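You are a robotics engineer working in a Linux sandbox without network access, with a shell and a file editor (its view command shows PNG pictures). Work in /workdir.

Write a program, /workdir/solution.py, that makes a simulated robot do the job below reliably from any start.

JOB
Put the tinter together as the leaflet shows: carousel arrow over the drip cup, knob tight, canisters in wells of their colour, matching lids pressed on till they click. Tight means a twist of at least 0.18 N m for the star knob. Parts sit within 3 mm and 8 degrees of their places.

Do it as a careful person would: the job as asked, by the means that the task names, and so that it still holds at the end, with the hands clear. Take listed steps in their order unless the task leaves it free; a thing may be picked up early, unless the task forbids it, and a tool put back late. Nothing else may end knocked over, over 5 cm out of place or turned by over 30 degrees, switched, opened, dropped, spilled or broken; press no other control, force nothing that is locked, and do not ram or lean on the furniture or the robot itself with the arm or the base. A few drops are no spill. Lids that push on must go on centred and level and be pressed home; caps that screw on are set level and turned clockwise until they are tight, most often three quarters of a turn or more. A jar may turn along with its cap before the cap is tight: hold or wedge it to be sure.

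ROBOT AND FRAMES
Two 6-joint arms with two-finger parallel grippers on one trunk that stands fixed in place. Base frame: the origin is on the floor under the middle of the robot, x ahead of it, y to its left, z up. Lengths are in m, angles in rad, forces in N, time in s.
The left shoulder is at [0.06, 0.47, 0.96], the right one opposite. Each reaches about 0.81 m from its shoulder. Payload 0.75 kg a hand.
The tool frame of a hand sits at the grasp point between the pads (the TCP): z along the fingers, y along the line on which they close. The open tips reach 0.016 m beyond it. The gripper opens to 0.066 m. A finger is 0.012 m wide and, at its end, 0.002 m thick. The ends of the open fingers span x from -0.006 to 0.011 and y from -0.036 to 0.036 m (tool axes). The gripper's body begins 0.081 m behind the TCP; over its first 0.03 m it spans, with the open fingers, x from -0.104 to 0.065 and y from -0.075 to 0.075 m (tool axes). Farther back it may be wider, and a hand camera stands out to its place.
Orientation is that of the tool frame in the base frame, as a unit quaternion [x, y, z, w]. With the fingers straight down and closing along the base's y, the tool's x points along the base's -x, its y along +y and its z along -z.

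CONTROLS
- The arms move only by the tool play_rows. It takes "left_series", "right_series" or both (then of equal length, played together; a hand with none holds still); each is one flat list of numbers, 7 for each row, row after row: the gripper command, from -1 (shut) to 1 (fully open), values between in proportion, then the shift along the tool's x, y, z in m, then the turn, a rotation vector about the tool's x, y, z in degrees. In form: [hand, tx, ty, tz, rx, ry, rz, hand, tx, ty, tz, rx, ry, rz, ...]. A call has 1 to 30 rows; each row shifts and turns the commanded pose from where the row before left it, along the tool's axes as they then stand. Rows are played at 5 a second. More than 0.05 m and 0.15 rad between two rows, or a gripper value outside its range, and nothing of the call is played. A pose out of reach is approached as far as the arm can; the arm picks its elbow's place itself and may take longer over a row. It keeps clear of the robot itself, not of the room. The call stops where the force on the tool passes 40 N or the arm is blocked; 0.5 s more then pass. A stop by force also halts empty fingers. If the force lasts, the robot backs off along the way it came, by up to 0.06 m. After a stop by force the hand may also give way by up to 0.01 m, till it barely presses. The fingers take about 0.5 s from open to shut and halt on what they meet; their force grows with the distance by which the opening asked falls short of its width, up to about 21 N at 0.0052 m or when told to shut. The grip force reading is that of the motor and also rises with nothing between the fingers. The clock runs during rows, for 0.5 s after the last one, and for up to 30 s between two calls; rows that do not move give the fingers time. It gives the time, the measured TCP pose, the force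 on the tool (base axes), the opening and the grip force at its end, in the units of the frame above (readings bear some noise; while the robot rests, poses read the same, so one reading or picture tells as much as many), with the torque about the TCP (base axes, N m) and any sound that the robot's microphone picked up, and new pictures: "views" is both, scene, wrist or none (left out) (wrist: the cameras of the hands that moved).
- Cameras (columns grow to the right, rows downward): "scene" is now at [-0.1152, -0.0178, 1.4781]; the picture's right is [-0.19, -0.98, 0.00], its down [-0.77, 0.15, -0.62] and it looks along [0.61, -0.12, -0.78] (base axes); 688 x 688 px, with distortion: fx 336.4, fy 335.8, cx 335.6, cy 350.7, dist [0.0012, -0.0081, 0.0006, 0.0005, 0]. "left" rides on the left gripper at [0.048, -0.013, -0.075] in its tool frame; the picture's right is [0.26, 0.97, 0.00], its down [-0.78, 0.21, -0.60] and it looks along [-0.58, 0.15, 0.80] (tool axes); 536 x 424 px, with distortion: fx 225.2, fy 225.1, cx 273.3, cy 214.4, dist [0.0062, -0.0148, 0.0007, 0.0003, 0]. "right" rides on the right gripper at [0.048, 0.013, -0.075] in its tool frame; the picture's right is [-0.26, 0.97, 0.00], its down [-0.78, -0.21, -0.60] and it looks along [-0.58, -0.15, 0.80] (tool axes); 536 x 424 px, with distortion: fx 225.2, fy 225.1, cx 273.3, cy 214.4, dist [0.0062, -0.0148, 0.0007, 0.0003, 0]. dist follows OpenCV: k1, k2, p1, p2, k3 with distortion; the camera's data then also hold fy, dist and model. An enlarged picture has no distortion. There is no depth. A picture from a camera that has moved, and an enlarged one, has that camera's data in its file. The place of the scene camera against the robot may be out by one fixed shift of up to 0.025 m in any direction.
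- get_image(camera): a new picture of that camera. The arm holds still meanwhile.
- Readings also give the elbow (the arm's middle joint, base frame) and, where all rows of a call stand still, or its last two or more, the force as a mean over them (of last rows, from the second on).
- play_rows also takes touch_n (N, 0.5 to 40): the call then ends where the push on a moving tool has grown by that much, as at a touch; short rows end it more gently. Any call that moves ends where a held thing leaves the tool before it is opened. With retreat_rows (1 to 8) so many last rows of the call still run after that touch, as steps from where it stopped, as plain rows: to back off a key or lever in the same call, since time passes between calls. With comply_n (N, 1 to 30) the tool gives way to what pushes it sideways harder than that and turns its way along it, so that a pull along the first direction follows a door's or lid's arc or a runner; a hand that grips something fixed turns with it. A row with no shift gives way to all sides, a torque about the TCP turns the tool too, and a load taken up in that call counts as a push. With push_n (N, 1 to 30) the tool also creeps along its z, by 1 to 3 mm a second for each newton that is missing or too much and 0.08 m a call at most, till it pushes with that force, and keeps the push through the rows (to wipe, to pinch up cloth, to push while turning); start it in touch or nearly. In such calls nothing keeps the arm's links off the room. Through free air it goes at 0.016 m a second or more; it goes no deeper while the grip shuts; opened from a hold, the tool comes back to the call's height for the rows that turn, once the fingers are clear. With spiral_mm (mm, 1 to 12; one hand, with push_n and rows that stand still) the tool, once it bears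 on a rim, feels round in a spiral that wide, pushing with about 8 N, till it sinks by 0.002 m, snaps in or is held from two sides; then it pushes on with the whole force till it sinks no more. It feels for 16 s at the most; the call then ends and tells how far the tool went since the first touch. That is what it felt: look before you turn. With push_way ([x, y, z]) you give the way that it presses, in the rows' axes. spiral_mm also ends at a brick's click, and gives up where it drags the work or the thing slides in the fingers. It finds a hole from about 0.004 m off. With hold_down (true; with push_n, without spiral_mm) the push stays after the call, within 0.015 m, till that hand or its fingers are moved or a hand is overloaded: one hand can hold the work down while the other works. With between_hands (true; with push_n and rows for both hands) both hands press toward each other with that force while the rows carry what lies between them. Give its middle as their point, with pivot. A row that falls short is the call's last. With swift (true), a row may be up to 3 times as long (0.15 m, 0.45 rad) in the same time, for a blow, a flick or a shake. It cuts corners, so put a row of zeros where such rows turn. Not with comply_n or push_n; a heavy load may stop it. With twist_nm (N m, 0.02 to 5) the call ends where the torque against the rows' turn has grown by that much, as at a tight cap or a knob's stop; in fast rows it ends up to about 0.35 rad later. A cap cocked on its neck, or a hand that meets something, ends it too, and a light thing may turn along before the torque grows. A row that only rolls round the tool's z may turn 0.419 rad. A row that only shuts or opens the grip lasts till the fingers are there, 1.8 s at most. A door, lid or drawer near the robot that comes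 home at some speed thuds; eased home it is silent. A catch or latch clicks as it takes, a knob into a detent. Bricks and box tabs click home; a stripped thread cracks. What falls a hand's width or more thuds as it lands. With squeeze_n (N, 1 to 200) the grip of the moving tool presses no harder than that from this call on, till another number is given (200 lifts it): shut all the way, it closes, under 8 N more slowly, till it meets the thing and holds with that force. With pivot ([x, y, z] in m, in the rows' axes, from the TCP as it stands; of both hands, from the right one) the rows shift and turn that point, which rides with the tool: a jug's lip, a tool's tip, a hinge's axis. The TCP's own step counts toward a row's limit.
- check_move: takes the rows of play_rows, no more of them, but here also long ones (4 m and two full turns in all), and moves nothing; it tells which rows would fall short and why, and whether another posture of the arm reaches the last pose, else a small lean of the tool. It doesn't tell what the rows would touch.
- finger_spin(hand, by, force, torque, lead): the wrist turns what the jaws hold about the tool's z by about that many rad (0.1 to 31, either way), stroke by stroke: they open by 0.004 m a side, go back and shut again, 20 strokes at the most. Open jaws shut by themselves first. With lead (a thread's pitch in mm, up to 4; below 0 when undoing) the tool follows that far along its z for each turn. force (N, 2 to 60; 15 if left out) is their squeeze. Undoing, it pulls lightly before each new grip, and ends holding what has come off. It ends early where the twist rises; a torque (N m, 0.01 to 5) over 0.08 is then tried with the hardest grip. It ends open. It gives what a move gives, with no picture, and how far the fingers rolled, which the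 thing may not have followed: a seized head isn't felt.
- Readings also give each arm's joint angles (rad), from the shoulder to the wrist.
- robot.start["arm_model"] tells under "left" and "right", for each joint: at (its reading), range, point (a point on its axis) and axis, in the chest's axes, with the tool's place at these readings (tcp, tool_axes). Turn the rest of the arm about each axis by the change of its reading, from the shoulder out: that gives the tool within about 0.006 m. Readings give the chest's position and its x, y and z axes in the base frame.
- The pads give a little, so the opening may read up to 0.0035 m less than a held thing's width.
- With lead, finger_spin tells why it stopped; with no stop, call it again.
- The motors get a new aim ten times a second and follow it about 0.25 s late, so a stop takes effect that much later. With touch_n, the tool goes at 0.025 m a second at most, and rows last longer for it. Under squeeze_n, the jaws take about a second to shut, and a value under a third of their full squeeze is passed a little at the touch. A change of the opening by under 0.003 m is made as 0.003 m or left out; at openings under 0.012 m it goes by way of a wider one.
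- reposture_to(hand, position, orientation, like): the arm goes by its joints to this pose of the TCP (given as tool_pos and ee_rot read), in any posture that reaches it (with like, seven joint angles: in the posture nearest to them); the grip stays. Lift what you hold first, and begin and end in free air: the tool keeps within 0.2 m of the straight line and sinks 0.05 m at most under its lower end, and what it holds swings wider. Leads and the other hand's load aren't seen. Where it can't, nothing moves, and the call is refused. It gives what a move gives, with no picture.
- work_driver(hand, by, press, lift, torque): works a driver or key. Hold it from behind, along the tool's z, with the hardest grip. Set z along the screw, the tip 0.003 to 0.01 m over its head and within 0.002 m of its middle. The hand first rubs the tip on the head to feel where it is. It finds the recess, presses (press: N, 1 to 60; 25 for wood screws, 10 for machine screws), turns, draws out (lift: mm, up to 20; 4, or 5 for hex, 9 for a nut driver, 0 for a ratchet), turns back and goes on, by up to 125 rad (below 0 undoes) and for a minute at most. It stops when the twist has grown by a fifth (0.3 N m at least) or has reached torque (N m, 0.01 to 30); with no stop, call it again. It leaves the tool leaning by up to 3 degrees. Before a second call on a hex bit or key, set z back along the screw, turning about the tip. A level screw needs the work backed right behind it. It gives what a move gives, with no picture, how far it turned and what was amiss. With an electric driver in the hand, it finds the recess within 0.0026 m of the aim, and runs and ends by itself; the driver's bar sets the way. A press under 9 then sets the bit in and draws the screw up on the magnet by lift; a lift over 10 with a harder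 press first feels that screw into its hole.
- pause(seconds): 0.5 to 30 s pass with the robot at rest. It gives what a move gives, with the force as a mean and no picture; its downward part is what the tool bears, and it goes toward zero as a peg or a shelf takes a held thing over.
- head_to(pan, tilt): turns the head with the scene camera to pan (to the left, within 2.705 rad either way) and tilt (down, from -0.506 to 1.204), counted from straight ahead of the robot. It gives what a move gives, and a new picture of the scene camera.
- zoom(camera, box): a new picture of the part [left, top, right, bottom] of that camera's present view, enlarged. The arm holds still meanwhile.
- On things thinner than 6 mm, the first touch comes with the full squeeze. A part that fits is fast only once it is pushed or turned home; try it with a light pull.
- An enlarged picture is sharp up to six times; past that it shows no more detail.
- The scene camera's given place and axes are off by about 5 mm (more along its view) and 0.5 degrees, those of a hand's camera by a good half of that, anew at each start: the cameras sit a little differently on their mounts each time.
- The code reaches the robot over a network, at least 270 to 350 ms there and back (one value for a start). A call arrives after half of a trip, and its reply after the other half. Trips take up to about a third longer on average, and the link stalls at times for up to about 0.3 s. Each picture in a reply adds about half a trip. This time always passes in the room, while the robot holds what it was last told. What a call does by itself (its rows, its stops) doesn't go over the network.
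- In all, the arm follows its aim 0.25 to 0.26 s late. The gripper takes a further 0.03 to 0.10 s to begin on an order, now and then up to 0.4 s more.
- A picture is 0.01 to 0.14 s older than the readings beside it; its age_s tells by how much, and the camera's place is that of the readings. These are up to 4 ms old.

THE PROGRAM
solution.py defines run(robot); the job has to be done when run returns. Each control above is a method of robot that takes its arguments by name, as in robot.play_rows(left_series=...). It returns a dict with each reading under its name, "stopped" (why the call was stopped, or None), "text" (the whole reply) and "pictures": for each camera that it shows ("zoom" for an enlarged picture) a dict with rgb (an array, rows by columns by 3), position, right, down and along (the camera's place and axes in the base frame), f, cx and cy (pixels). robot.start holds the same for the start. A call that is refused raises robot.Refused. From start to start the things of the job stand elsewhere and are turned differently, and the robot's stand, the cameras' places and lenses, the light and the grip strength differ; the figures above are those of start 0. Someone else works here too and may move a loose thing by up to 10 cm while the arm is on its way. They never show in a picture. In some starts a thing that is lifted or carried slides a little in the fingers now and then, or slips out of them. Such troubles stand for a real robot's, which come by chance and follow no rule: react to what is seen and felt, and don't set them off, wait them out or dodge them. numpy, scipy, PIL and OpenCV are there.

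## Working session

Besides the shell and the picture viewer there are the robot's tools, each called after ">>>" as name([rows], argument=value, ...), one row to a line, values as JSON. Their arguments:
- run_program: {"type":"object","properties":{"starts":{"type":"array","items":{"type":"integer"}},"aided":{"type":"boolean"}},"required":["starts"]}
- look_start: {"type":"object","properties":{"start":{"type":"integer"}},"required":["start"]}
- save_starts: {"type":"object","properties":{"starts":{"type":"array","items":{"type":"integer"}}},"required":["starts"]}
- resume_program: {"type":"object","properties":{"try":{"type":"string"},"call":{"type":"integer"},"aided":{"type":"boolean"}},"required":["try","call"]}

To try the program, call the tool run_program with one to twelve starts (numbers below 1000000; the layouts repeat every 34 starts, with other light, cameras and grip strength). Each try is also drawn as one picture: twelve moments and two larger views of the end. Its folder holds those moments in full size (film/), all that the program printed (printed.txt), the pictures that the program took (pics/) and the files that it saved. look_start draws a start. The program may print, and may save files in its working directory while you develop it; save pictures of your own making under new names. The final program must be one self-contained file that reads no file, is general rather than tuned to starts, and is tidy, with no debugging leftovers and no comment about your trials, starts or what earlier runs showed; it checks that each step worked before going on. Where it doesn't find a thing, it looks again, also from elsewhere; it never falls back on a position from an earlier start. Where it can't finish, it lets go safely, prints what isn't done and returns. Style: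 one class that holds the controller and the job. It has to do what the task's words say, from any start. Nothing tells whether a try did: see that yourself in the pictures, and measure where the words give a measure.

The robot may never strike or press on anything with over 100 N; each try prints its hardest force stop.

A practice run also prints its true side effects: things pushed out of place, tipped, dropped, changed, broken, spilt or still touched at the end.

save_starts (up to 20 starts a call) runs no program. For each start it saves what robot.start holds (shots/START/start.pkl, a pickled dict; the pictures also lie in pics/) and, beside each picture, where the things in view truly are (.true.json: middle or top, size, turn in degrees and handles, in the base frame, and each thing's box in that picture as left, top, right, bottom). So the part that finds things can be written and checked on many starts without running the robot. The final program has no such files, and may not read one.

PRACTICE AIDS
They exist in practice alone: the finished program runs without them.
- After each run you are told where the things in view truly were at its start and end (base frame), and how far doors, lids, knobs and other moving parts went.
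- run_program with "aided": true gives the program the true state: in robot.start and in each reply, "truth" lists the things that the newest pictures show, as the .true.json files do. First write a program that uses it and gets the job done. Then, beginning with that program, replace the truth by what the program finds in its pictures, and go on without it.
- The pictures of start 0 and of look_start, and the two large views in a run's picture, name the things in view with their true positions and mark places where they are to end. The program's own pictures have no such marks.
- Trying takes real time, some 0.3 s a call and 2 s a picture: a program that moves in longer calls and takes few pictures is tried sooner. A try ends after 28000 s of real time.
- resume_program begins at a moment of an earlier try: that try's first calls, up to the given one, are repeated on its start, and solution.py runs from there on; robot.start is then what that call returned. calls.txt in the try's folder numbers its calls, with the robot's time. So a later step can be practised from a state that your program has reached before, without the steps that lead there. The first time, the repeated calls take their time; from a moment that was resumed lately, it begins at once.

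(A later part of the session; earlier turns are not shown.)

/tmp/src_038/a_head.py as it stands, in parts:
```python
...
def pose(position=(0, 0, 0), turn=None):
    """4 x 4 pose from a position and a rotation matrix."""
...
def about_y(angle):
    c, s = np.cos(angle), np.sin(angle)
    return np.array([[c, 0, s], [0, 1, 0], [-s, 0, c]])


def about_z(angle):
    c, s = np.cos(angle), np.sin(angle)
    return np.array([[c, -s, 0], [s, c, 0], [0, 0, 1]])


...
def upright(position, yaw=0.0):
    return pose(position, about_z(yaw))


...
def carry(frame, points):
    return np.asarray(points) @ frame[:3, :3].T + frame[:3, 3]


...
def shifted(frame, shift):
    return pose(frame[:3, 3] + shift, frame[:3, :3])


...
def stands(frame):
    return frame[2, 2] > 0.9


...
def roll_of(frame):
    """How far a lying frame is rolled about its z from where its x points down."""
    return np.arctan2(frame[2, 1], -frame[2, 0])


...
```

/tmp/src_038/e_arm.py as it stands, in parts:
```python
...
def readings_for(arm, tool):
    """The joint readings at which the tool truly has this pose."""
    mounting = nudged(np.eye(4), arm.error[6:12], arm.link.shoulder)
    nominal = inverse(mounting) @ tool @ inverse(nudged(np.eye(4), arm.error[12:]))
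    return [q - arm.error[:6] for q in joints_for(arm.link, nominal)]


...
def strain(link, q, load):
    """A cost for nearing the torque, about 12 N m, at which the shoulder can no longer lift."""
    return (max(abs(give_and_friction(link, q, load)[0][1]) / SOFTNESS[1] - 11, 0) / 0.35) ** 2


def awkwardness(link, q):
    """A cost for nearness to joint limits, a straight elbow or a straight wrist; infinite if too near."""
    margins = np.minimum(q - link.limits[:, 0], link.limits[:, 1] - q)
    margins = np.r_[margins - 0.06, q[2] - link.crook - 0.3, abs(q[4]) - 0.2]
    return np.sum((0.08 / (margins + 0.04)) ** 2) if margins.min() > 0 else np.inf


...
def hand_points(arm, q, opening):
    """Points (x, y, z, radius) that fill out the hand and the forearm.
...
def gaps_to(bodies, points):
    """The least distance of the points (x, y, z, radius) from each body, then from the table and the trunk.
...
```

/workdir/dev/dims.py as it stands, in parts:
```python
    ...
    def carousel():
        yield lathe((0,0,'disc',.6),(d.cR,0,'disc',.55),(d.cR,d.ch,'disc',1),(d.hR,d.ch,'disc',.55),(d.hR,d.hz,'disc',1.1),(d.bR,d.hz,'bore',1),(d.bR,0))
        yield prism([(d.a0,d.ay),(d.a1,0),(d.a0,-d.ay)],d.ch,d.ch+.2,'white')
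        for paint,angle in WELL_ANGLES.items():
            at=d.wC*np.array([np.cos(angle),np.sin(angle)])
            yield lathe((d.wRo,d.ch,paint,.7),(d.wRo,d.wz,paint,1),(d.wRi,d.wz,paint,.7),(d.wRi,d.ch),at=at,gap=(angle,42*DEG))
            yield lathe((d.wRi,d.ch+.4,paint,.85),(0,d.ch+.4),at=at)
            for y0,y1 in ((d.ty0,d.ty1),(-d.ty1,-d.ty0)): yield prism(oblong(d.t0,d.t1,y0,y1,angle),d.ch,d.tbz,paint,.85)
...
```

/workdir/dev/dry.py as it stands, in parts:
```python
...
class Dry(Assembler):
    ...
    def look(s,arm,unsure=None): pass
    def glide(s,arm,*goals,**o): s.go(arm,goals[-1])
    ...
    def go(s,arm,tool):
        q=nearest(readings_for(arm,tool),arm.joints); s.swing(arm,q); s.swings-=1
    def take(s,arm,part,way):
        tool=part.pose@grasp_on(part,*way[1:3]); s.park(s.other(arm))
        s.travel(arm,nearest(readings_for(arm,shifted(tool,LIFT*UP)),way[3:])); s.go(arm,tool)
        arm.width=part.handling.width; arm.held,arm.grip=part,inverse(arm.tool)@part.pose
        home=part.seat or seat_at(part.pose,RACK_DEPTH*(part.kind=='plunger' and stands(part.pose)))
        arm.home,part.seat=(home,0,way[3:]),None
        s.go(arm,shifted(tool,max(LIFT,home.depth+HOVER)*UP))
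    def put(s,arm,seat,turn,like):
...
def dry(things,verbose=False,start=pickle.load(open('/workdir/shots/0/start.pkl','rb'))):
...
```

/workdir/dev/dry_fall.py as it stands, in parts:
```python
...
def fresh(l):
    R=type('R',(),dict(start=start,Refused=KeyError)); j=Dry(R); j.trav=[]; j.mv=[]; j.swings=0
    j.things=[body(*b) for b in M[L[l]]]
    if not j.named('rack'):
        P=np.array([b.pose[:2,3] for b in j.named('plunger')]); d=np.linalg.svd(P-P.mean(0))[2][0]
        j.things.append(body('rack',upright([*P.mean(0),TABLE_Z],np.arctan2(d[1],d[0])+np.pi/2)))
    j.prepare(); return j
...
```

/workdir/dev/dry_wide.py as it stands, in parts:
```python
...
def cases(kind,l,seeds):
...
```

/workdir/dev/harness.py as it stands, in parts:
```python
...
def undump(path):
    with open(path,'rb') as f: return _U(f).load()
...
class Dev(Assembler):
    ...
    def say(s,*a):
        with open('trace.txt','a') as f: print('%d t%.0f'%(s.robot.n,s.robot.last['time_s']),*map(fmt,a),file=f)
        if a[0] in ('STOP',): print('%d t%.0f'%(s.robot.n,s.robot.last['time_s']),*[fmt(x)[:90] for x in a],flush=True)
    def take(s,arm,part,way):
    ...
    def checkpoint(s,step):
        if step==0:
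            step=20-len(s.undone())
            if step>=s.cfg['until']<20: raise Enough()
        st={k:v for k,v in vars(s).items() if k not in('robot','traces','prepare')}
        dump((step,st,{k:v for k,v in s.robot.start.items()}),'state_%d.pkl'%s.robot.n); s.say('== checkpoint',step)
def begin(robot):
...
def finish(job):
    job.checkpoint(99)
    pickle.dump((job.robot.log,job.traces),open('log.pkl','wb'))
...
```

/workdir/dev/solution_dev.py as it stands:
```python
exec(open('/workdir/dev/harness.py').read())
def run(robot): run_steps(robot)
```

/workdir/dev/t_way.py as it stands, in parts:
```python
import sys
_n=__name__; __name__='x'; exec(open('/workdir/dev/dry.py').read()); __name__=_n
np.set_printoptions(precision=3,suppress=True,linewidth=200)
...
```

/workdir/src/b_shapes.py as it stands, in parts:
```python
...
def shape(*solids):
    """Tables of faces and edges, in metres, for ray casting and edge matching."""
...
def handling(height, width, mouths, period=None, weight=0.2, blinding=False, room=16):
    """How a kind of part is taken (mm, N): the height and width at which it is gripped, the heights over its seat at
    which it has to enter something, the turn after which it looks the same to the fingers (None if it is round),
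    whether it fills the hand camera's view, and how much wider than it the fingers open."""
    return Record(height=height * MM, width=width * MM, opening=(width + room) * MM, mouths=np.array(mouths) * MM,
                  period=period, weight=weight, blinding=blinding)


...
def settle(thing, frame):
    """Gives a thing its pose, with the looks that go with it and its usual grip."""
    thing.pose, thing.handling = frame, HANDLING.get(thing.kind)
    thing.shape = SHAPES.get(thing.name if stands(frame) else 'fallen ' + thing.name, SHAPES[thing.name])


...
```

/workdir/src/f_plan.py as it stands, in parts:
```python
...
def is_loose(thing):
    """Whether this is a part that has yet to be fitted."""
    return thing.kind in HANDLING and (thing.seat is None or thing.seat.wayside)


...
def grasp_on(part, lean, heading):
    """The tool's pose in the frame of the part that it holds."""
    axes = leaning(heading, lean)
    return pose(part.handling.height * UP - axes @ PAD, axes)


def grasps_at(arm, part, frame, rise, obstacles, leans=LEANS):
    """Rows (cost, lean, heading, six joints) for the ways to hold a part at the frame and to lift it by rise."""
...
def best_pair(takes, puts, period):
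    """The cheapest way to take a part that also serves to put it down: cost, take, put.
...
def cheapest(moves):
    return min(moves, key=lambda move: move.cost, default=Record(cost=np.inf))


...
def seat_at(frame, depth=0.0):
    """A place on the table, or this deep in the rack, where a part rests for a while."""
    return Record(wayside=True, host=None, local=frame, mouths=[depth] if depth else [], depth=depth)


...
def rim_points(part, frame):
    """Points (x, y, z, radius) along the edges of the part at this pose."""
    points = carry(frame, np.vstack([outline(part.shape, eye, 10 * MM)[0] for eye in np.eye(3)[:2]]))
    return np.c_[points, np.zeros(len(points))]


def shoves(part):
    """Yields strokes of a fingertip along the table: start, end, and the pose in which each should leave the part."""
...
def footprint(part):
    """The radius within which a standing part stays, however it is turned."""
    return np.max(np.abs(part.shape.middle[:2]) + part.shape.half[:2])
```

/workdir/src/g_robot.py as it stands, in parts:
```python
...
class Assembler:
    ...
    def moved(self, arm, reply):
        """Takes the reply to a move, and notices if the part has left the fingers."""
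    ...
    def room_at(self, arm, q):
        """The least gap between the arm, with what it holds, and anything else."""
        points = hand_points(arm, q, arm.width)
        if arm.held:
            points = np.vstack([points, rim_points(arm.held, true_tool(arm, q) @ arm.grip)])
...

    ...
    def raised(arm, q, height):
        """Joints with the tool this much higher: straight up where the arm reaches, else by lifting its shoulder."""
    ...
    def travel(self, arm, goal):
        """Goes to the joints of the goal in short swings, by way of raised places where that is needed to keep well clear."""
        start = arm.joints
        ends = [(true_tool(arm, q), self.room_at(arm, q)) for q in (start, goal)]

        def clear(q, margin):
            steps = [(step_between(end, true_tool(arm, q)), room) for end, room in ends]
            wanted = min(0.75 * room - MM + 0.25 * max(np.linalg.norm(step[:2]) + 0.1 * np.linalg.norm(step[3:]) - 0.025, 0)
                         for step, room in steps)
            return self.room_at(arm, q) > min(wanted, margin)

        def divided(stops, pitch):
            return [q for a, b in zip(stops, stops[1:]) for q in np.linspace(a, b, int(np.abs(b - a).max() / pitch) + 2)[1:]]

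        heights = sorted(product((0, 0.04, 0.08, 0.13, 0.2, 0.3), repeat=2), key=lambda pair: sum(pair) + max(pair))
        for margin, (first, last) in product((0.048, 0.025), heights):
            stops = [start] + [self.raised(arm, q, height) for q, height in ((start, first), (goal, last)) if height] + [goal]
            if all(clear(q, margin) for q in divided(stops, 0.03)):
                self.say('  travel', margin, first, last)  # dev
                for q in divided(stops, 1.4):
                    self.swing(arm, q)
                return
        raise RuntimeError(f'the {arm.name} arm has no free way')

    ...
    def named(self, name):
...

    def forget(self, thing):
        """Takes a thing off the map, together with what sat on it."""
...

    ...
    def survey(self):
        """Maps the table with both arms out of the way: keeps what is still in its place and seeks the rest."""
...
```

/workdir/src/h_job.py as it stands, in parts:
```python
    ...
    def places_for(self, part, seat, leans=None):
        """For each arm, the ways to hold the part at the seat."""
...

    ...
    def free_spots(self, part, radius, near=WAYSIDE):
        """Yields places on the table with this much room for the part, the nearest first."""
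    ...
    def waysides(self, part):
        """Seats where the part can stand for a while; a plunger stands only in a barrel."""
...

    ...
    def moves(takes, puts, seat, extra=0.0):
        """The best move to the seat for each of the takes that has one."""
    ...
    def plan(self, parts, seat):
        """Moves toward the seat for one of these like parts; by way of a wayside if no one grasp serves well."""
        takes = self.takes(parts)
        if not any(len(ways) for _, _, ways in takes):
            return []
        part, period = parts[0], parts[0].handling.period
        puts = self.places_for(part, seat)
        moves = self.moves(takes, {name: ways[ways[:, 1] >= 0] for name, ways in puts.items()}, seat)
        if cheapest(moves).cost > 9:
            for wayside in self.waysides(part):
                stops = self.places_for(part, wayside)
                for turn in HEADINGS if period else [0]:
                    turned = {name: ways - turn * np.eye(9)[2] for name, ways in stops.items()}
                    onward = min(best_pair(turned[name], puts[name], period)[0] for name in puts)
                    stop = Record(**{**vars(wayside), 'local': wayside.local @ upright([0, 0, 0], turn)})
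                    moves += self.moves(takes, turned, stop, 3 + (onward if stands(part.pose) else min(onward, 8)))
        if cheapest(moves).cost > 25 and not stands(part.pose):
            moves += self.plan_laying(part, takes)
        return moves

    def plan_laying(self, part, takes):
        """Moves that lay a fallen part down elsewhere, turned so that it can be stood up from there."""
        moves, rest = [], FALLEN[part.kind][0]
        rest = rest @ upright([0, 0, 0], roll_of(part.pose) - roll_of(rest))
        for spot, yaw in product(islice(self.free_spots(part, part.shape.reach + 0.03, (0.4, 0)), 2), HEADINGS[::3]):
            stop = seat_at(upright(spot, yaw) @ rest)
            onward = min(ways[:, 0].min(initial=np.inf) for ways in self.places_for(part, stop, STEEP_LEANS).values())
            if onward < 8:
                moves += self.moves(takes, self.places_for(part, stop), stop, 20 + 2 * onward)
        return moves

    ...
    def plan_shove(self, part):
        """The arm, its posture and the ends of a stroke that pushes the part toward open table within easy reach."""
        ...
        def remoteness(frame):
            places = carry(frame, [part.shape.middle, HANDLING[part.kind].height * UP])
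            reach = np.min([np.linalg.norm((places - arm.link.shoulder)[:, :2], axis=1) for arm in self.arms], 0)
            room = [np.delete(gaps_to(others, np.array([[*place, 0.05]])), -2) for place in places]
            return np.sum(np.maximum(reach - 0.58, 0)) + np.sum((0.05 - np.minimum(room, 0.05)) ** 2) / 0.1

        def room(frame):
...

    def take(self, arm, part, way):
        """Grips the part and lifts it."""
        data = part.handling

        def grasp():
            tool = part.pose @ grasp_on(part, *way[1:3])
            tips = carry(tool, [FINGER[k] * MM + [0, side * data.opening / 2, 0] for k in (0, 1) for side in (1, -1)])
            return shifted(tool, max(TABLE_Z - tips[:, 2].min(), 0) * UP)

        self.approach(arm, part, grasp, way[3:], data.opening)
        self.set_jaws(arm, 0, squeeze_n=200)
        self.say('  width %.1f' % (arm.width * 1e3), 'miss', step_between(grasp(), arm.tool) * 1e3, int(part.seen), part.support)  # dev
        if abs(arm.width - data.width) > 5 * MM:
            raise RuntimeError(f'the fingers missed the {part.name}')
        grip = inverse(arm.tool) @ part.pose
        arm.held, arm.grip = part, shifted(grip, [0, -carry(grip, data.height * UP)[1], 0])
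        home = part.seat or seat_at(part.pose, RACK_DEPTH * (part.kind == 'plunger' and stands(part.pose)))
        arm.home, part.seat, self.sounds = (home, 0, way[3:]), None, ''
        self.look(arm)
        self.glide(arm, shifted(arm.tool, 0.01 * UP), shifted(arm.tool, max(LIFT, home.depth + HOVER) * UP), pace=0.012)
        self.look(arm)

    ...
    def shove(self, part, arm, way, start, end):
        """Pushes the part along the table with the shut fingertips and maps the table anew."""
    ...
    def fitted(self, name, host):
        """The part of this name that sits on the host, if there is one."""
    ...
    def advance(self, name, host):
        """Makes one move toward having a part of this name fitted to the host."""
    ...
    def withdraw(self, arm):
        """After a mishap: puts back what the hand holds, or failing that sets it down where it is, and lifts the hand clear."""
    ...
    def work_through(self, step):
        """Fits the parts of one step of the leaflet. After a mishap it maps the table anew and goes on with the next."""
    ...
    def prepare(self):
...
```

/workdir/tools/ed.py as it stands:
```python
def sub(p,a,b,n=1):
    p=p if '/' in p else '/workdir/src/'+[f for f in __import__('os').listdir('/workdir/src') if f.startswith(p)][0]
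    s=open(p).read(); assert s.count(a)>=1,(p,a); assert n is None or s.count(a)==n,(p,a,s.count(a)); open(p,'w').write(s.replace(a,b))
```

```bash
cd /workdir && cat > /tmp/t.py <<'EOF'
import sys
_k=__name__; __name__='x'; exec(open('/workdir/dev/dry_wide.py').read()); __name__=_k
_,st,stt=undump('/workdir/runs/038_start232/state_743.pkl'); c=fresh(0); c.things=st['things']
for t in c.things: settle(t,t.pose)
b=[t for t in c.things if not stands(t.pose)][0]
print(b.pose, carry(b.pose,[0,0,.108]))
for arm in (c.arms[1],st['arms'][1]):
    print(arm.link.shoulder, arm.error[:6]/DEG, arm.error[6:9])
    for lean in (-55,-50,-45,40,45):
        best=0
        for x in np.arange(.76,.86,.002):
            w=grasps_at(arm,EMPTY_HAND,pose([x,-.47,TABLE_Z]),LIFT,[],[lean*DEG])
            if len(w): best=x,w[:,0].min()
        print(lean,best)
EOF
python /tmp/t.py
```

```text
[[ 0.3955  0.8951 -0.206   0.827 ]
 [ 0.2042  0.133   0.9698 -0.5557]
 [ 0.8955 -0.4256 -0.1302  0.7595]
 [ 0.      0.      0.      1.    ]] [ 0.8048 -0.4509  0.7454]
[ 0.0602 -0.4701  0.9599] [0. 0. 0. 0. 0. 0.] [0. 0. 0.]
-55 (np.float64(0.784), np.float64(8.505854426699754))
-50 (np.float64(0.782), np.float64(6.217289014422763))
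-45 (np.float64(0.776), np.float64(3.9054555900790917))
40 (np.float64(0.77), np.float64(4.404774028570732))
45 0
[ 0.0599 -0.47    0.96  ] [ 0.4945 -0.1455  0.6631 -1.5822  2.6303 -0.4126] [0.0121 0.0232 0.0035]
-55 (np.float64(0.794), np.float64(8.092075538260122))
-50 (np.float64(0.79), np.float64(4.730191114382338))
-45 (np.float64(0.786), np.float64(4.230457980288379))
40 (np.float64(0.778), np.float64(3.598704134997132))
45 0
```

```bash
cd /workdir && cat >> /tmp/t.py <<'EOF'
arm=c.arms[1]; print(arm.link.limits, arm.link.crook)
for x in (.78,.8,.82):
    for q in readings_for(arm,pose([x,-.47,TABLE_Z])@grasp_on(EMPTY_HAND,-55*DEG,np.pi)): print(x,q,awkwardness(arm.link,q),strain(arm.link,q,0),gaps_to([],hand_points(arm,q,0)))
EOF
python /tmp/t.py | tail -14;  cat /tmp/w?.txt | cut -c1-150 | grep -E "FAIL|PU|rror"; wc -l /tmp/w?.txt
```

```text
40 (np.float64(0.778), np.float64(3.598704134997132))
45 0
[[-3.0543  3.0543]
 [-1.8151  1.2217]
 [ 0.0349  3.1067]
 [-3.0543  3.0543]
 [-1.8326  2.1991]
 [-3.0543  3.0543]] 0.19593463862813137
0.78 [ 0.0002  1.132   1.0031 -0.0032  0.0466  0.0033] inf 0.0 [0.0083 0.1338]
0.78 [ 0.0002  1.132   1.0031  3.1384 -0.0466 -3.1383] inf 0.0 [0.0083 0.1338]
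0.8 [ 0.0002  1.219   0.8163 -0.001   0.1464  0.0011] inf 0.0 [0.0083 0.1174]
0.8 [ 0.0002  1.219   0.8163  3.1406 -0.1464 -3.1405] inf 0.0 [0.0083 0.1174]
0.82 [ 0.0002  1.3489  0.5435 -0.0005  0.2893  0.0006] inf 0.0 [0.0083 0.111 ]
0.82 [ 0.0002  1.3489  0.5435  3.1411 -0.2893 -3.141 ] inf 0.0 [0.0083 0.111 ]
  22 /tmp/w1.txt
  26 /tmp/w2.txt
  48 total
```

```bash
cd /workdir && cat >> dev/harness.py <<'EOF'

def fling(job,part,x,y,yaws,tilt,height):
    """Takes the part and lets it fall from this tilt at this place."""
    takes=[(a,part,grasps_at(a,part,part.pose,LIFT,job.things,EITHER_LEAN)) for a in job.arms]; moves=[]
    for yaw in yaws:
        for roll in (HEADINGS[::9] if part.handling.period else [0]):
            f=upright([x,y,TABLE_Z+height],yaw*DEG)@pose(turn=about_y(tilt*DEG)@about_z(roll))@pose(-part.shape.middle)
            moves+=job.moves(takes,job.places_for(part,seat_at(f),ANY_LEAN),seat_at(f))
    m=cheapest(moves); job.say('FLING',part.name,m.cost); arm=m.arm
    job.take(arm,part,m.take); job.travel(arm,m.put[3:]); wide=min((arm.width+.012)/.033-1,1)
    job.robot.play_rows(**{arm.name+'_series':[wide,0,0,0,0,0,0]*4}); arm.jaws=wide
    job.forget(part); arm.held=None; job.moved(arm,job.robot.pause(seconds=1))
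    job.withdraw(arm); job.survey(); job.checkpoint(1)
def run_tests(robot):
    job,step,cfg=begin(robot)
    try:
        if step is None: job.prepare()
        for name,host,*where in cfg['tests']:
            try:
                if where:
                    part=min([t for t in job.named(name) if is_loose(t)],key=lambda t:np.linalg.norm(t.pose[:2,3]-where[:2]))
                    fling(job,part,*where)
                if host=='shove':
                    part=[t for t in job.named(name) if not stands(t.pose)][0]; s=job.plan_shove(part)
                    job.say('BEFORE',carry(part.pose,part.shape.middle)*1e3,part.pose[:3,2]*10,s and [np.r_[carry(f,part.shape.middle)*1e3,f[:3,2]*10].round() for a,e,f in shoves(part) if np.allclose(a,s[2]) and np.allclose(e,s[3])])
                    if s: job.shove(part,*s)
                elif host: job.work_through([(name,host)])
            except (RuntimeError,IndexError,AttributeError) as e:
                job.say('MISHAP test',e)
                for a in job.arms: job.withdraw(a)
                job.survey()
    except Exception: traceback.print_exc(file=__import__('sys').stdout)
    finish(job)
EOF
sed -i 's/^def run(robot): run_steps(robot)/def run(robot): (run_tests if "tests" in open("\/workdir\/dev\/cfg.json").read() else run_steps)(robot)/' dev/solution_dev.py; cat dev/solution_dev.py; sleep 560; cat /tmp/w?.txt | cut -c1-150 | grep -E "FAIL|PU|rror"; wc -l /tmp/w?.txt
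```

```text
exec(open('/workdir/dev/harness.py').read())
def run(robot): (run_tests if "tests" in open("/workdir/dev/cfg.json").read() else run_steps)(robot)
stirrer 20,1 ok   [ 0.74 -0.52] r0.56 far0.68 yaw 73 z-0 21s 0  PU4s
stirrer 20,10 FAIL [ 0.78 -0.11] r0.27 far0.80 yaw 271 z-0 7s 4 {'no hand can bring the pa'} 
lid 0,4 FAIL [ 0.61 -0.22] r0.11 far0.60 yaw 184 z1 18s 4 {'no hand can bring the pa'} 
lid 0,5 FAIL [ 0.45 -0.24] r0.14 far0.46 yaw 291 z-1 94s 4 {'the right arm has no fre'} li4w li4w li4w li4w
  32 /tmp/w1.txt
  54 /tmp/w2.txt
  14 /tmp/w3.txt
 100 total
```

```bash
sleep 575; cat /tmp/w?.txt | cut -c1-150 | grep -E "FAIL|PU|rror"; wc -l /tmp/w?.txt
```

```text
stirrer 20,1 ok   [ 0.74 -0.52] r0.56 far0.68 yaw 73 z-0 21s 0  PU4s
stirrer 20,10 FAIL [ 0.78 -0.11] r0.27 far0.80 yaw 271 z-0 7s 4 {'no hand can bring the pa'} 
stirrer 27,7 ok   [ 0.52 -0.45] r0.34 far0.46 yaw 238 z-0 25s 0  PU3s st4f
stirrer 27,8 FAIL [ 0.67 -0.19] r0.14 far0.67 yaw 95 z-0 16s 4 {'no hand can bring the pa'} 
stirrer 29,0 FAIL [ 0.56 -0.14] r0.13 far0.60 yaw 89 z-0 187s 4 {'no hand can bring the pa'} PU2s PU2s PU2s PU3s
stirrer 29,7 FAIL [ 0.69 -0.36] r0.38 far0.64 yaw 39 z-0 20s 4 {'no hand can bring the pa'} st4f PU3s
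stirrer 29,9 FAIL [ 0.48 -0.14] r0.14 far0.54 yaw 114 z-0 58s 4 {'the right arm has no fre'} st6w st6w st6w st6w
lid 0,4 FAIL [ 0.61 -0.22] r0.11 far0.60 yaw 184 z1 18s 4 {'no hand can bring the pa'} 
lid 0,5 FAIL [ 0.45 -0.24] r0.14 far0.46 yaw 291 z-1 94s 4 {'the right arm has no fre'} li4w li4w li4w li4w
  32 /tmp/w1.txt
  71 /tmp/w2.txt
  32 /tmp/w3.txt
   0 /tmp/w5.txt
 135 total
```

```bash
cd /workdir; pgrep -af dry_wide; cat /tmp/w?.txt | cut -c1-150 | grep -E "FAIL|PU|rror"; wc -l /tmp/w?.txt; cat dev/cfg.json; cat solution.py
```

```text
10972 sh -c python dev/dry_wide.py canister 8 27 29 22 5 > /tmp/w1.txt 2>&1; python dev/dry_wide.py lid 8 0 12 20 29 > /tmp/w3.txt 2>&1; python dev/dry_wide.py plunger 6 0 12 20 29 > /tmp/w5.txt 2>&1
stirrer 20,1 ok   [ 0.74 -0.52] r0.56 far0.68 yaw 73 z-0 21s 0  PU4s
stirrer 20,10 FAIL [ 0.78 -0.11] r0.27 far0.80 yaw 271 z-0 7s 4 {'no hand can bring the pa'} 
stirrer 27,7 ok   [ 0.52 -0.45] r0.34 far0.46 yaw 238 z-0 25s 0  PU3s st4f
stirrer 27,8 FAIL [ 0.67 -0.19] r0.14 far0.67 yaw 95 z-0 16s 4 {'no hand can bring the pa'} 
stirrer 29,0 FAIL [ 0.56 -0.14] r0.13 far0.60 yaw 89 z-0 187s 4 {'no hand can bring the pa'} PU2s PU2s PU2s PU3s
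stirrer 29,7 FAIL [ 0.69 -0.36] r0.38 far0.64 yaw 39 z-0 20s 4 {'no hand can bring the pa'} st4f PU3s
stirrer 29,9 FAIL [ 0.48 -0.14] r0.14 far0.54 yaw 114 z-0 58s 4 {'the right arm has no fre'} st6w st6w st6w st6w
stirrer 29,11 ok   [ 0.6  -0.17] r0.18 far0.62 yaw 2 z-0 41s 0  PU8s st4w st4f
lid 0,4 FAIL [ 0.61 -0.22] r0.11 far0.60 yaw 184 z1 18s 4 {'no hand can bring the pa'} 
lid 0,5 FAIL [ 0.45 -0.24] r0.14 far0.46 yaw 291 z-1 94s 4 {'the right arm has no fre'} li4w li4w li4w li4w
knob 20,0 FAIL [0.75 0.43] r0.48 far0.69 yaw 207 z-1 110s 4 {'no hand can bring the pa'} PU4s PU3s PU4s PU1s
knob 20,4 FAIL [0.74 0.49] r0.53 far0.68 yaw 230 z-1 75s 4 {'no hand can bring the pa'} PU4s PU5s
plunger 0,0 FAIL [ 0.8  -0.35] r0.34 far0.75 yaw 97 z0 2s 4 {'no hand can bring the pa'} 
plunger 0,1 FAIL [ 0.74 -0.27] r0.24 far0.71 yaw 10 z0 8s 4 {'no hand can bring the pa'} PU7s
plunger 12,2 FAIL [ 0.66 -0.47] r0.27 far0.60 yaw 101 z0 398s 0  pl4w pl2w pl2w pl2w pl2w pl2w pl2w pl2w pl2w pl2w pl2w pl2w pl2w pl2w pl2w pl2w pl2w 
   32 /tmp/w1.txt
   72 /tmp/w2.txt
   32 /tmp/w3.txt
   24 /tmp/w4.txt
    9 /tmp/w5.txt
   24 /tmp/w6.txt
  193 total
{"until":20}
exec(open('/workdir/dev/harness.py').read())
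def run(robot): run_steps(robot)
```

```bash
cd /workdir && pkill -f dry_wide; export OMP_NUM_THREADS=1 OPENBLAS_NUM_THREADS=1; cat /tmp/w5.txt /tmp/w4.txt | cut -c1-130; (timeout 120 python -u dev/dry_wide.py plunger 6 12,2 -v > /tmp/a1.txt 2>&1; timeout 120 python -u dev/dry_wide.py lid 6 0,5 -v > /tmp/a2.txt 2>&1) & (timeout 120 python -u dev/dry_wide.py knob 6 20,4 -v > /tmp/a3.txt 2>&1; timeout 120 python -u dev/dry_wide.py stirrer 6 29,9 -v > /tmp/a4.txt 2>&1); wait; for f in /tmp/a[1-4].txt; do cut -c1-150 $f | head -14; echo; done
```

```text
plunger 0,0 FAIL [ 0.8  -0.35] r0.34 far0.75 yaw 97 z0 2s 4 {'no hand can bring the pa'} 
plunger 0,1 FAIL [ 0.74 -0.27] r0.24 far0.71 yaw 10 z0 8s 4 {'no hand can bring the pa'} PU7s
plunger 0,2 ok   [ 0.72 -0.55] r0.46 far0.66 yaw 107 z0 3s 0  pl9f
plunger 0,3 ok   [ 0.59 -0.38] r0.25 far0.54 yaw 156 z0 2s 0  
plunger 0,4 ok   [ 0.64 -0.22] r0.14 far0.63 yaw 284 z0 5s 0  pl10f
plunger 0,5 ok   [ 0.72 -0.47] r0.38 far0.66 yaw 138 z0 2s 0  
plunger 12,0 ok   [ 0.64 -0.53] r0.33 far0.59 yaw 212 z0 8s 0  
plunger 12,1 ok   [ 0.74 -0.67] r0.48 far0.71 yaw 211 z0 6s 0  pl10f
plunger 12,2 FAIL [ 0.66 -0.47] r0.27 far0.60 yaw 101 z0 398s 0  pl4w pl2w pl2w pl2w pl2w pl2w pl2w pl2w pl2w pl2w pl2w pl2w pl2w 
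knob 0,0 ok   [0.35 0.08] r0.28 far0.49 yaw 97 z1 2s 0  
knob 0,1 ok   [0.65 0.18] r0.33 far0.65 yaw 342 z0 21s 0  kn3w
knob 0,2 ok   [ 0.27 -0.12] r0.28 far0.40 yaw 107 z-1 23s 0  kn4w kn4f
knob 0,3 ok   [0.33 0.03] r0.26 far0.52 yaw 85 z0 3s 0  kn4f
knob 0,4 ok   [0.43 0.13] r0.28 far0.51 yaw 184 z-1 22s 0  kn4w kn4f
knob 0,5 ok   [0.28 0.11] r0.35 far0.42 yaw 291 z0 3s 0  
knob 12,0 ok   [0.28 0.07] r0.40 far0.45 yaw 32 z0 11s 0  kn1w
knob 12,1 ok   [ 0.34 -0.02] r0.29 far0.53 yaw 71 z-1 24s 0  kn3w
knob 12,2 ok   [0.41 0.18] r0.42 far0.46 yaw 124 z1 7s 0  kn1w
knob 12,3 ok   [0.33 0.12] r0.40 far0.45 yaw 217 z-1 24s 0  kn3w
knob 12,4 ok   [0.47 0.  ] r0.24 far0.62 yaw 57 z1 3s 0  
knob 12,5 ok   [0.57 0.25] r0.47 far0.56 yaw 48 z1 6s 0  kn1w
knob 20,0 FAIL [0.75 0.43] r0.48 far0.69 yaw 207 z-1 110s 4 {'no hand can bring the pa'} PU4s PU3s PU4s PU1s
knob 20,1 ok   [0.58 0.58] r0.58 far0.53 yaw 153 z1 2s 0  
knob 20,2 ok   [0.58 0.45] r0.45 far0.52 yaw 320 z0 3s 0  
knob 20,3 ok   [0.67 0.48] r0.50 far0.61 yaw 106 z1 2s 0  
knob 20,4 FAIL [0.74 0.49] r0.53 far0.68 yaw 230 z-1 75s 4 {'no hand can bring the pa'} PU4s PU5s
knob 20,5 ok   [0.73 0.49] r0.53 far0.67 yaw 258 z1 2s 0  
knob 29,0 ok   [0.69 0.35] r0.39 far0.64 yaw 245 z0 3s 0  kn6f
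knob 29,1 ok   [0.59 0.35] r0.36 far0.55 yaw 196 z0 3s 0  
knob 29,2 ok   [0.56 0.4 ] r0.41 far0.50 yaw 3 z0 3s 0  kn4f
knob 29,3 ok   [0.55 0.34] r0.35 far0.51 yaw 186 z1 2s 0  
knob 29,4 ok   [0.48 0.38] r0.39 far0.43 yaw 221 z0 3s 0  
knob 29,5 ok   [0.46 0.44] r0.46 far0.40 yaw 256 z0 2s 0  
    plunger right lean/heading [50.0 40.0] 130.00 cost 1.74 2.56 final
      travel 0.05 0 0
      travel 0.05 0 0.04
    plunger right lean/heading [-110.0 170.0] 180.00 cost 3.72 1.83 [0.5 0.9 0.0 333.5 -6.5 746.4]
      travel 0.05 0.08 0.13
      travel 0.05 0.20 0.30
    plunger left lean/heading [60.0 350.0] 350.00 cost 1.57 1.57 [0.5 0.9 0.0 333.5 -6.5 746.4]
      travel 0.05 0.13 0
      travel 0.05 0 0
      travel 0.05 0 0
    plunger left lean/heading [60.0 350.0] 350.00 cost 1.57 1.57 [0.5 0.9 0.0 333.5 -6.5 746.4]
      travel 0.05 0 0
      travel 0.05 0 0
    plunger left lean/heading [60.0 350.0] 350.00 cost 1.57 1.57 [0.5 0.9 0.0 333.5 -6.5 746.4]

    blue lid right lean/heading [130.0 50.0] 0.00 cost 4.04 1.85 [0.0 1.0 0.0 340.0 -14.9 764.0]
      travel 0.05 0 0
Trouble: the right arm has no free way.
      travel 0.05 0 0
      travel 0.05 0.04 0
    yellow lid right lean/heading [30.0 100.0] 210.00 cost 1.33 2.01 final
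      travel 0.05 0 0
      travel 0.05 0 0.04
    blue lid right lean/heading [130.0 50.0] 0.00 cost 4.04 1.87 [0.0 1.0 0.0 340.0 -14.9 764.0]
      travel 0.05 0.20 0.13
Trouble: the right arm has no free way.
      travel 0.05 0 0
      travel 0.05 0.04 0
    blue lid right lean/heading [130.0 50.0] 0.00 cost 4.04 1.87 [0.0 1.0 0.0 340.0 -14.9 764.0]

      travel 0.05 0 0
    shove left [  3.6384 -45.     200.    ] [0.7506 0.46   0.74  ] [0.7056 0.5379 0.74  ] [0.6873 0.5373 0.7537]
      travel 0.05 0 0
      travel 0.05 0 0
    shove left [  4.6832 -45.     140.    ] [0.7103 0.5566 0.74  ] [0.6413 0.4987 0.74  ] [0.6242 0.4881 0.7537]
      travel 0.05 0 0
Trouble: no hand can bring the part to its place.
Trouble: no hand can bring the part to its place.
Trouble: no hand can bring the part to its place.
Trouble: no hand can bring the part to its place.
knob 20,4 FAIL [0.74 0.49] r0.53 far0.68 yaw 230 z-1 76s 4 {'no hand can bring the pa'} PU4s PU5s

    stirrer right lean/heading [40.0 60.0] 100.00 cost 1.53 1.57 final
      travel 0.05 0 0
      travel 0.05 0.13 0.04
    stirrer right lean/heading [120.0 270.0] 270.00 cost 5.00 6.23 [-0.0 -1.0 -0.1 320.0 -12.9 759.8]
      travel 0.05 0.04 0.13
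Trouble: the right arm has no free way.
      travel 0.05 0 0
      travel 0.05 0 0
    stirrer right lean/heading [120.0 270.0] 270.00 cost 5.00 6.23 [-0.0 -1.0 -0.1 320.0 -12.9 759.8]
      travel 0.05 0 0
Trouble: the right arm has no free way.
      travel 0.05 0 0
      travel 0.05 0 0
    stirrer right lean/heading [120.0 270.0] 270.00 cost 5.01 6.23 [-0.0 -1.0 -0.1 320.0 -12.9 759.8]
```

```bash
cd /workdir && python dev/t_shove.py stirrer,27,8 stirrer,29,0 stirrer,29,7 stirrer,29,9 lid,0,4 lid,0,5
```

```text
stirrer,27,8 None 4s
stirrer,29,0 ('right', array([  2.3574, -30.    , 250.    ])) 8s
stirrer,29,7 ('right', array([ 2.8492, 30.    , 60.    ])) 6s
stirrer,29,9 ('right', array([  2.0008, -30.    , 250.    ])) 14s
lid,0,4 None 4s
lid,0,5 ('right', array([ 4.0374, 40.    ,  0.    ])) 14s
```

View /tmp/m.png

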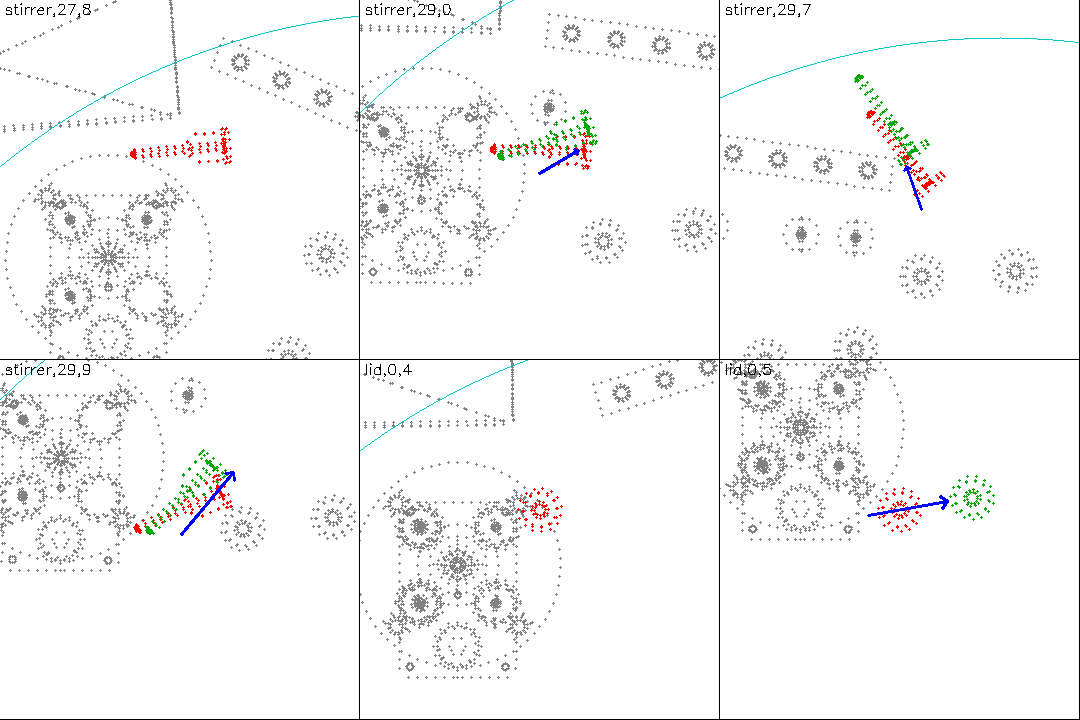

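```bash
cd /workdir && cat > /tmp/e.py <<'EOF'
exec(open('/workdir/tools/ed.py').read())
sub('h_','''        moves = self.moves(takes, {name: ways[ways[:, 1] >= 0] for name, ways in puts.items()}, seat)
        if cheapest(moves).cost > 9:
            for wayside in self.waysides(part):
                stops = self.places_for(part, wayside)
''','''        ends = {name: ways[ways[:, 1] >= 0] for name, ways in puts.items()}
        moves = self.moves(takes, ends, seat)
        if cheapest(moves).cost > 9:
            for wayside in self.waysides(part):
                stops = self.places_for(part, wayside)
                ends = {name: np.vstack([ways, stops[name]]) for name, ways in ends.items()}
''')
sub('h_','self.plan_laying(part, takes)','self.plan_laying(part, takes, ends)')
sub('h_','''    def plan_laying(self, part, takes):
        """Moves that lay a fallen part down elsewhere, turned so that it can be stood up from there."""
''','''    def plan_laying(self, part, takes, ends):
        """Moves that lay a fallen part down elsewhere, turned so that it can be stood up from there in one of these ways."""
''')
sub('h_','''            onward = min(ways[:, 0].min(initial=np.inf) for ways in self.places_for(part, stop, STEEP_LEANS).values())
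            if onward < 8:
''','''            onward = min(best_pair(ways, ends[name], None)[0] for name, ways in self.places_for(part, stop, STEEP_LEANS).items())
            if onward < 14:
''')
sub('h_','''            return np.sum(np.maximum(reach - 0.58, 0)) + np.sum((0.05 - np.minimum(room, 0.05)) ** 2) / 0.1
''','''            return np.sum(np.maximum(reach - 0.48, 0) ** 3) / 0.04 + np.sum((0.05 - np.minimum(room, 0.05)) ** 2) / 0.1
''')
sub('h_','''    def take(self, arm, part, way):''','''    def way_out(self, part):
        """The shift that draws a part on the table out from under the rim of the fitted carousel."""
        disc = self.fitted('carousel', 'base')
        if disc is None or part.seat:
            return np.zeros(3)
        inmost = min((rim_points(part, part.pose) - disc.pose[:, 3])[:, :2], key=np.linalg.norm)
        return np.r_[inmost, 0] * max((footprint(disc) + 0.012) / np.linalg.norm(inmost) - 1, 0)

    def take(self, arm, part, way):''')
sub('h_','''        arm.home, part.seat, self.sounds = (home, 0, way[3:]), None, ''
        self.look(arm)
        self.glide(arm, shifted(arm.tool, 0.01 * UP), shifted(arm.tool, max(LIFT, home.depth + HOVER) * UP), pace=0.012)
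''','''        lifts = np.outer([0.01, max(LIFT, home.depth + HOVER)], UP) + self.way_out(part)
        arm.home, part.seat, self.sounds = (home, 0, way[3:]), None, ''
        self.look(arm)
        self.glide(arm, *(shifted(arm.tool, lift) for lift in lifts), pace=0.012)
''')
sub('/workdir/dev/dry.py','''        arm.home,part.seat=(home,0,way[3:]),None
        s.go(arm,shifted(tool,max(LIFT,home.depth+HOVER)*UP))''','''        out=s.way_out(part); arm.home,part.seat=(home,0,way[3:]),None
        s.go(arm,shifted(tool,max(LIFT,home.depth+HOVER)*UP+out))''')
EOF
python /tmp/e.py;  export OMP_NUM_THREADS=1 OPENBLAS_NUM_THREADS=1
(timeout 250 python -u dev/dry_wide.py plunger 6 12,2 0,1 > /tmp/a1.txt 2>&1; timeout 200 python -u dev/dry_wide.py lid 6 0,5 > /tmp/a2.txt 2>&1) & (timeout 200 python -u dev/dry_wide.py knob 6 20,4 20,0 > /tmp/a3.txt 2>&1; timeout 350 python -u dev/dry_wide.py stirrer 6 29,9 29,7 29,0 > /tmp/a4.txt 2>&1); wait; cat /tmp/a[1-4].txt | cut -c1-150
```

```text
plunger 0,1 FAIL [ 0.74 -0.27] r0.24 far0.71 yaw 10 z0 12s 4 {'no hand can bring the pa'} PU7s
plunger 12,2 ok   [ 0.66 -0.47] r0.27 far0.60 yaw 101 z0 16s 0  pl3w
lid 0,5 FAIL [ 0.45 -0.24] r0.14 far0.46 yaw 291 z-1 102s 4 {'the right arm has no fre'} li4w li4w li4w li4w
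knob 20,4 FAIL [0.74 0.49] r0.53 far0.68 yaw 230 z-1 94s 4 {'no hand can bring the pa'} PU4s PU5s PU2s
stirrer 29,9 ok   [ 0.48 -0.14] r0.14 far0.54 yaw 114 z-0 19s 0  st6w st4f
stirrer 29,7 ok   [ 0.69 -0.36] r0.38 far0.64 yaw 39 z-0 30s 0  st4f PU4s st11w st4f
stirrer 29,0 FAIL [ 0.56 -0.14] r0.13 far0.60 yaw 89 z-0 181s 4 {'no hand can bring the pa'} PU2s PU2s PU2s PU6s
```

```bash
cd /workdir && cat > /tmp/t.py <<'EOF'
import sys
_k=__name__; __name__='x'; exec(open('/workdir/dev/dry_wide.py').read()); __name__=_k
if sys.argv[1]=='lid':
    _,c,b,_=next(cases('lid',0,[5])); c.verbose=True
    tr=c.travel
    def travel(arm,goal):
        try: tr(arm,goal)
        except RuntimeError:
            print('from',arm.joints,c.room_at(arm,arm.joints),'to',goal,c.room_at(arm,goal),bool(arm.held))
            for q in (arm.joints,goal):
                for h in (.04,.08,.13,.2): r=c.raised(arm,q,h); print(h,r,[round(c.room_at(arm,x)*1e3) for x in np.linspace(q,r,8)])
            raise
    c.travel=travel; c.advance(b.name,b.name.replace('lid','canister'))
else:
    _,c,b,_=next(cases('knob',20,[4]))
    for p in ([.62,.49],[.52,.45],[.45,.3]):
        b.pose[:2,3]=p; tk=c.takes([b])
        print(p,[(a.name,sorted({round(x/DEG) for x in w[:,1]})) for a,_,w in tk])
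    rest=FALLEN['knob'][0]; print(roll_of(b.pose)/DEG)
    for spot in islice(c.free_spots(b,b.shape.reach+.03,(.4,0)),2):
        for yaw in HEADINGS[::6]:
            stop=seat_at(upright(spot,yaw)@rest); print(spot,round(yaw/DEG),{n:sorted({round(x/DEG) for x in w[:,1] if abs(x)>2.1 or abs(x)<.9}) for n,w in c.places_for(b,stop).items()})
EOF
python /tmp/t.py lid 2>&1 | tail -22 | cut -c1-200 | head -14 & python /tmp/t.py knob > /tmp/a1.txt 2>&1; wait; cut -c1-200 /tmp/a1.txt
```

```text
0.2 [ 0.2815 -0.0306  2.0992 -1.9873 -0.6304  1.5048] [12, 5, 9, 7, 29, 42, 50, 50]
0.04 [ 0.8651  0.5561  1.75   -2.093  -0.5018 -1.5682] [12, 12, 14, 20, 26, 31, 37, 40]
0.08 [ 0.8651  0.4734  1.7316 -2.2362 -0.5585 -1.4023] [12, 14, 26, 37, 38, 41, 41, 42]
0.13 [ 0.8651  0.3855  1.684  -2.3817 -0.65   -1.2259] [12, 21, 35, 40, 40, 44, 50, 50]
0.2 [ 0.8651  0.296   1.5706 -2.5266 -0.8074 -1.0326] [12, 31, 39, 39, 50, 50, 50, 50]
Traceback (most recent call last):
  File "/tmp/t.py", line 13, in <module>
    c.travel=travel; c.advance(b.name,b.name.replace('lid','canister'))
                     ~~~~~~~~~^^^^^^^^^^^^^^^^^^^^^^^^^^^^^^^^^^^^^^^^^
  File "all.py", line 1885, in advance
    return self.make(moves or self.plan_room(parts[0]))
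           ~~~~~~~~~^^^^^^^^^^^^^^^^^^^^^^^^^^^^^^^^^^^
  File "all.py", line 1794, in make
    self.put(move.arm, move.seat, move.put[2] - move.take[2], move.put[3:])
[0.62, 0.49] [('left', [-170, -160, -150, -140, 130, 140, 150, 160, 170, 180]), ('right', [])]
[0.52, 0.45] [('left', [-170, -160, -150, -140, 130, 140, 150, 160, 170, 180]), ('right', [])]
[0.45, 0.3] [('left', [-170, -160, -150, -140, 130, 140, 150, 160, 170, 180]), ('right', [])]
0.0
[0.34   0.0436 0.74  ] 0 {'left': [], 'right': []}
[0.34   0.0436 0.74  ] 60 {'left': [-50, 40, 50], 'right': []}
[0.34   0.0436 0.74  ] 120 {'left': [-50, 30, 40, 50], 'right': []}
[0.34   0.0436 0.74  ] 180 {'left': [50], 'right': [50]}
[0.34   0.0436 0.74  ] 240 {'left': [-130], 'right': []}
[0.34   0.0436 0.74  ] 300 {'left': [-130], 'right': []}
[0.3    0.0036 0.74  ] 0 {'left': [], 'right': []}
[0.3    0.0036 0.74  ] 60 {'left': [-50, -40, 30, 40, 50], 'right': []}
[0.3    0.0036 0.74  ] 120 {'left': [50], 'right': []}
[0.3    0.0036 0.74  ] 180 {'left': [], 'right': []}
[0.3    0.0036 0.74  ] 240 {'left': [-130], 'right': []}
[0.3    0.0036 0.74  ] 300 {'left': [], 'right': []}
```

```bash
cd /workdir && cat > /tmp/e.py <<'EOF'
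exec(open('/workdir/tools/ed.py').read())
sub('g_','''        for margin, (first, last) in product((0.048, 0.025), heights):
            stops = [start] + [self.raised(arm, q, height) for q, height in ((start, first), (goal, last)) if height] + [goal]
''','''        for (margin, shares), (first, last) in product(((0.048, [1]), (0.025, [0.3, 0.6, 1])), heights):
            up, down = ([self.raised(arm, q, height * share) for share in shares if height]
                        for q, height in ((start, first), (goal, last)))
            stops = [start, *up, *down[::-1], goal]
''')
EOF
python /tmp/e.py;  export OMP_NUM_THREADS=1 OPENBLAS_NUM_THREADS=1; timeout 300 python -u dev/dry_wide.py lid 6 0,5 | cut -c1-150
cat > dev/cfg.json <<'EOF'
{"until":20,"tests":[],
"starts":{
"0":{"tests":[["green canister","shove",0.265,-0.03,[120,150,180,210,240],70,0.045],["green canister","carousel"],["red lid","red canister",0.32,0.0,[0,30,60,90,120,150,180,210,240,270,300,330],120,0.05]]},
"6":{"tests":[["stirrer","shove",0.70,-0.58,[60,90,120,240,270,300],50,0.06],["stirrer","red canister"],["yellow lid","yellow canister",0.32,0.0,[0,30,60,90,120,150,180,210,240,270,300,330],120,0.05]]}
}}
EOF
cp dev/solution_dev.py solution.py
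```

```text
lid 0,5 ok   [ 0.45 -0.24] r0.14 far0.46 yaw 291 z-1 38s 0  li4w li2w
```

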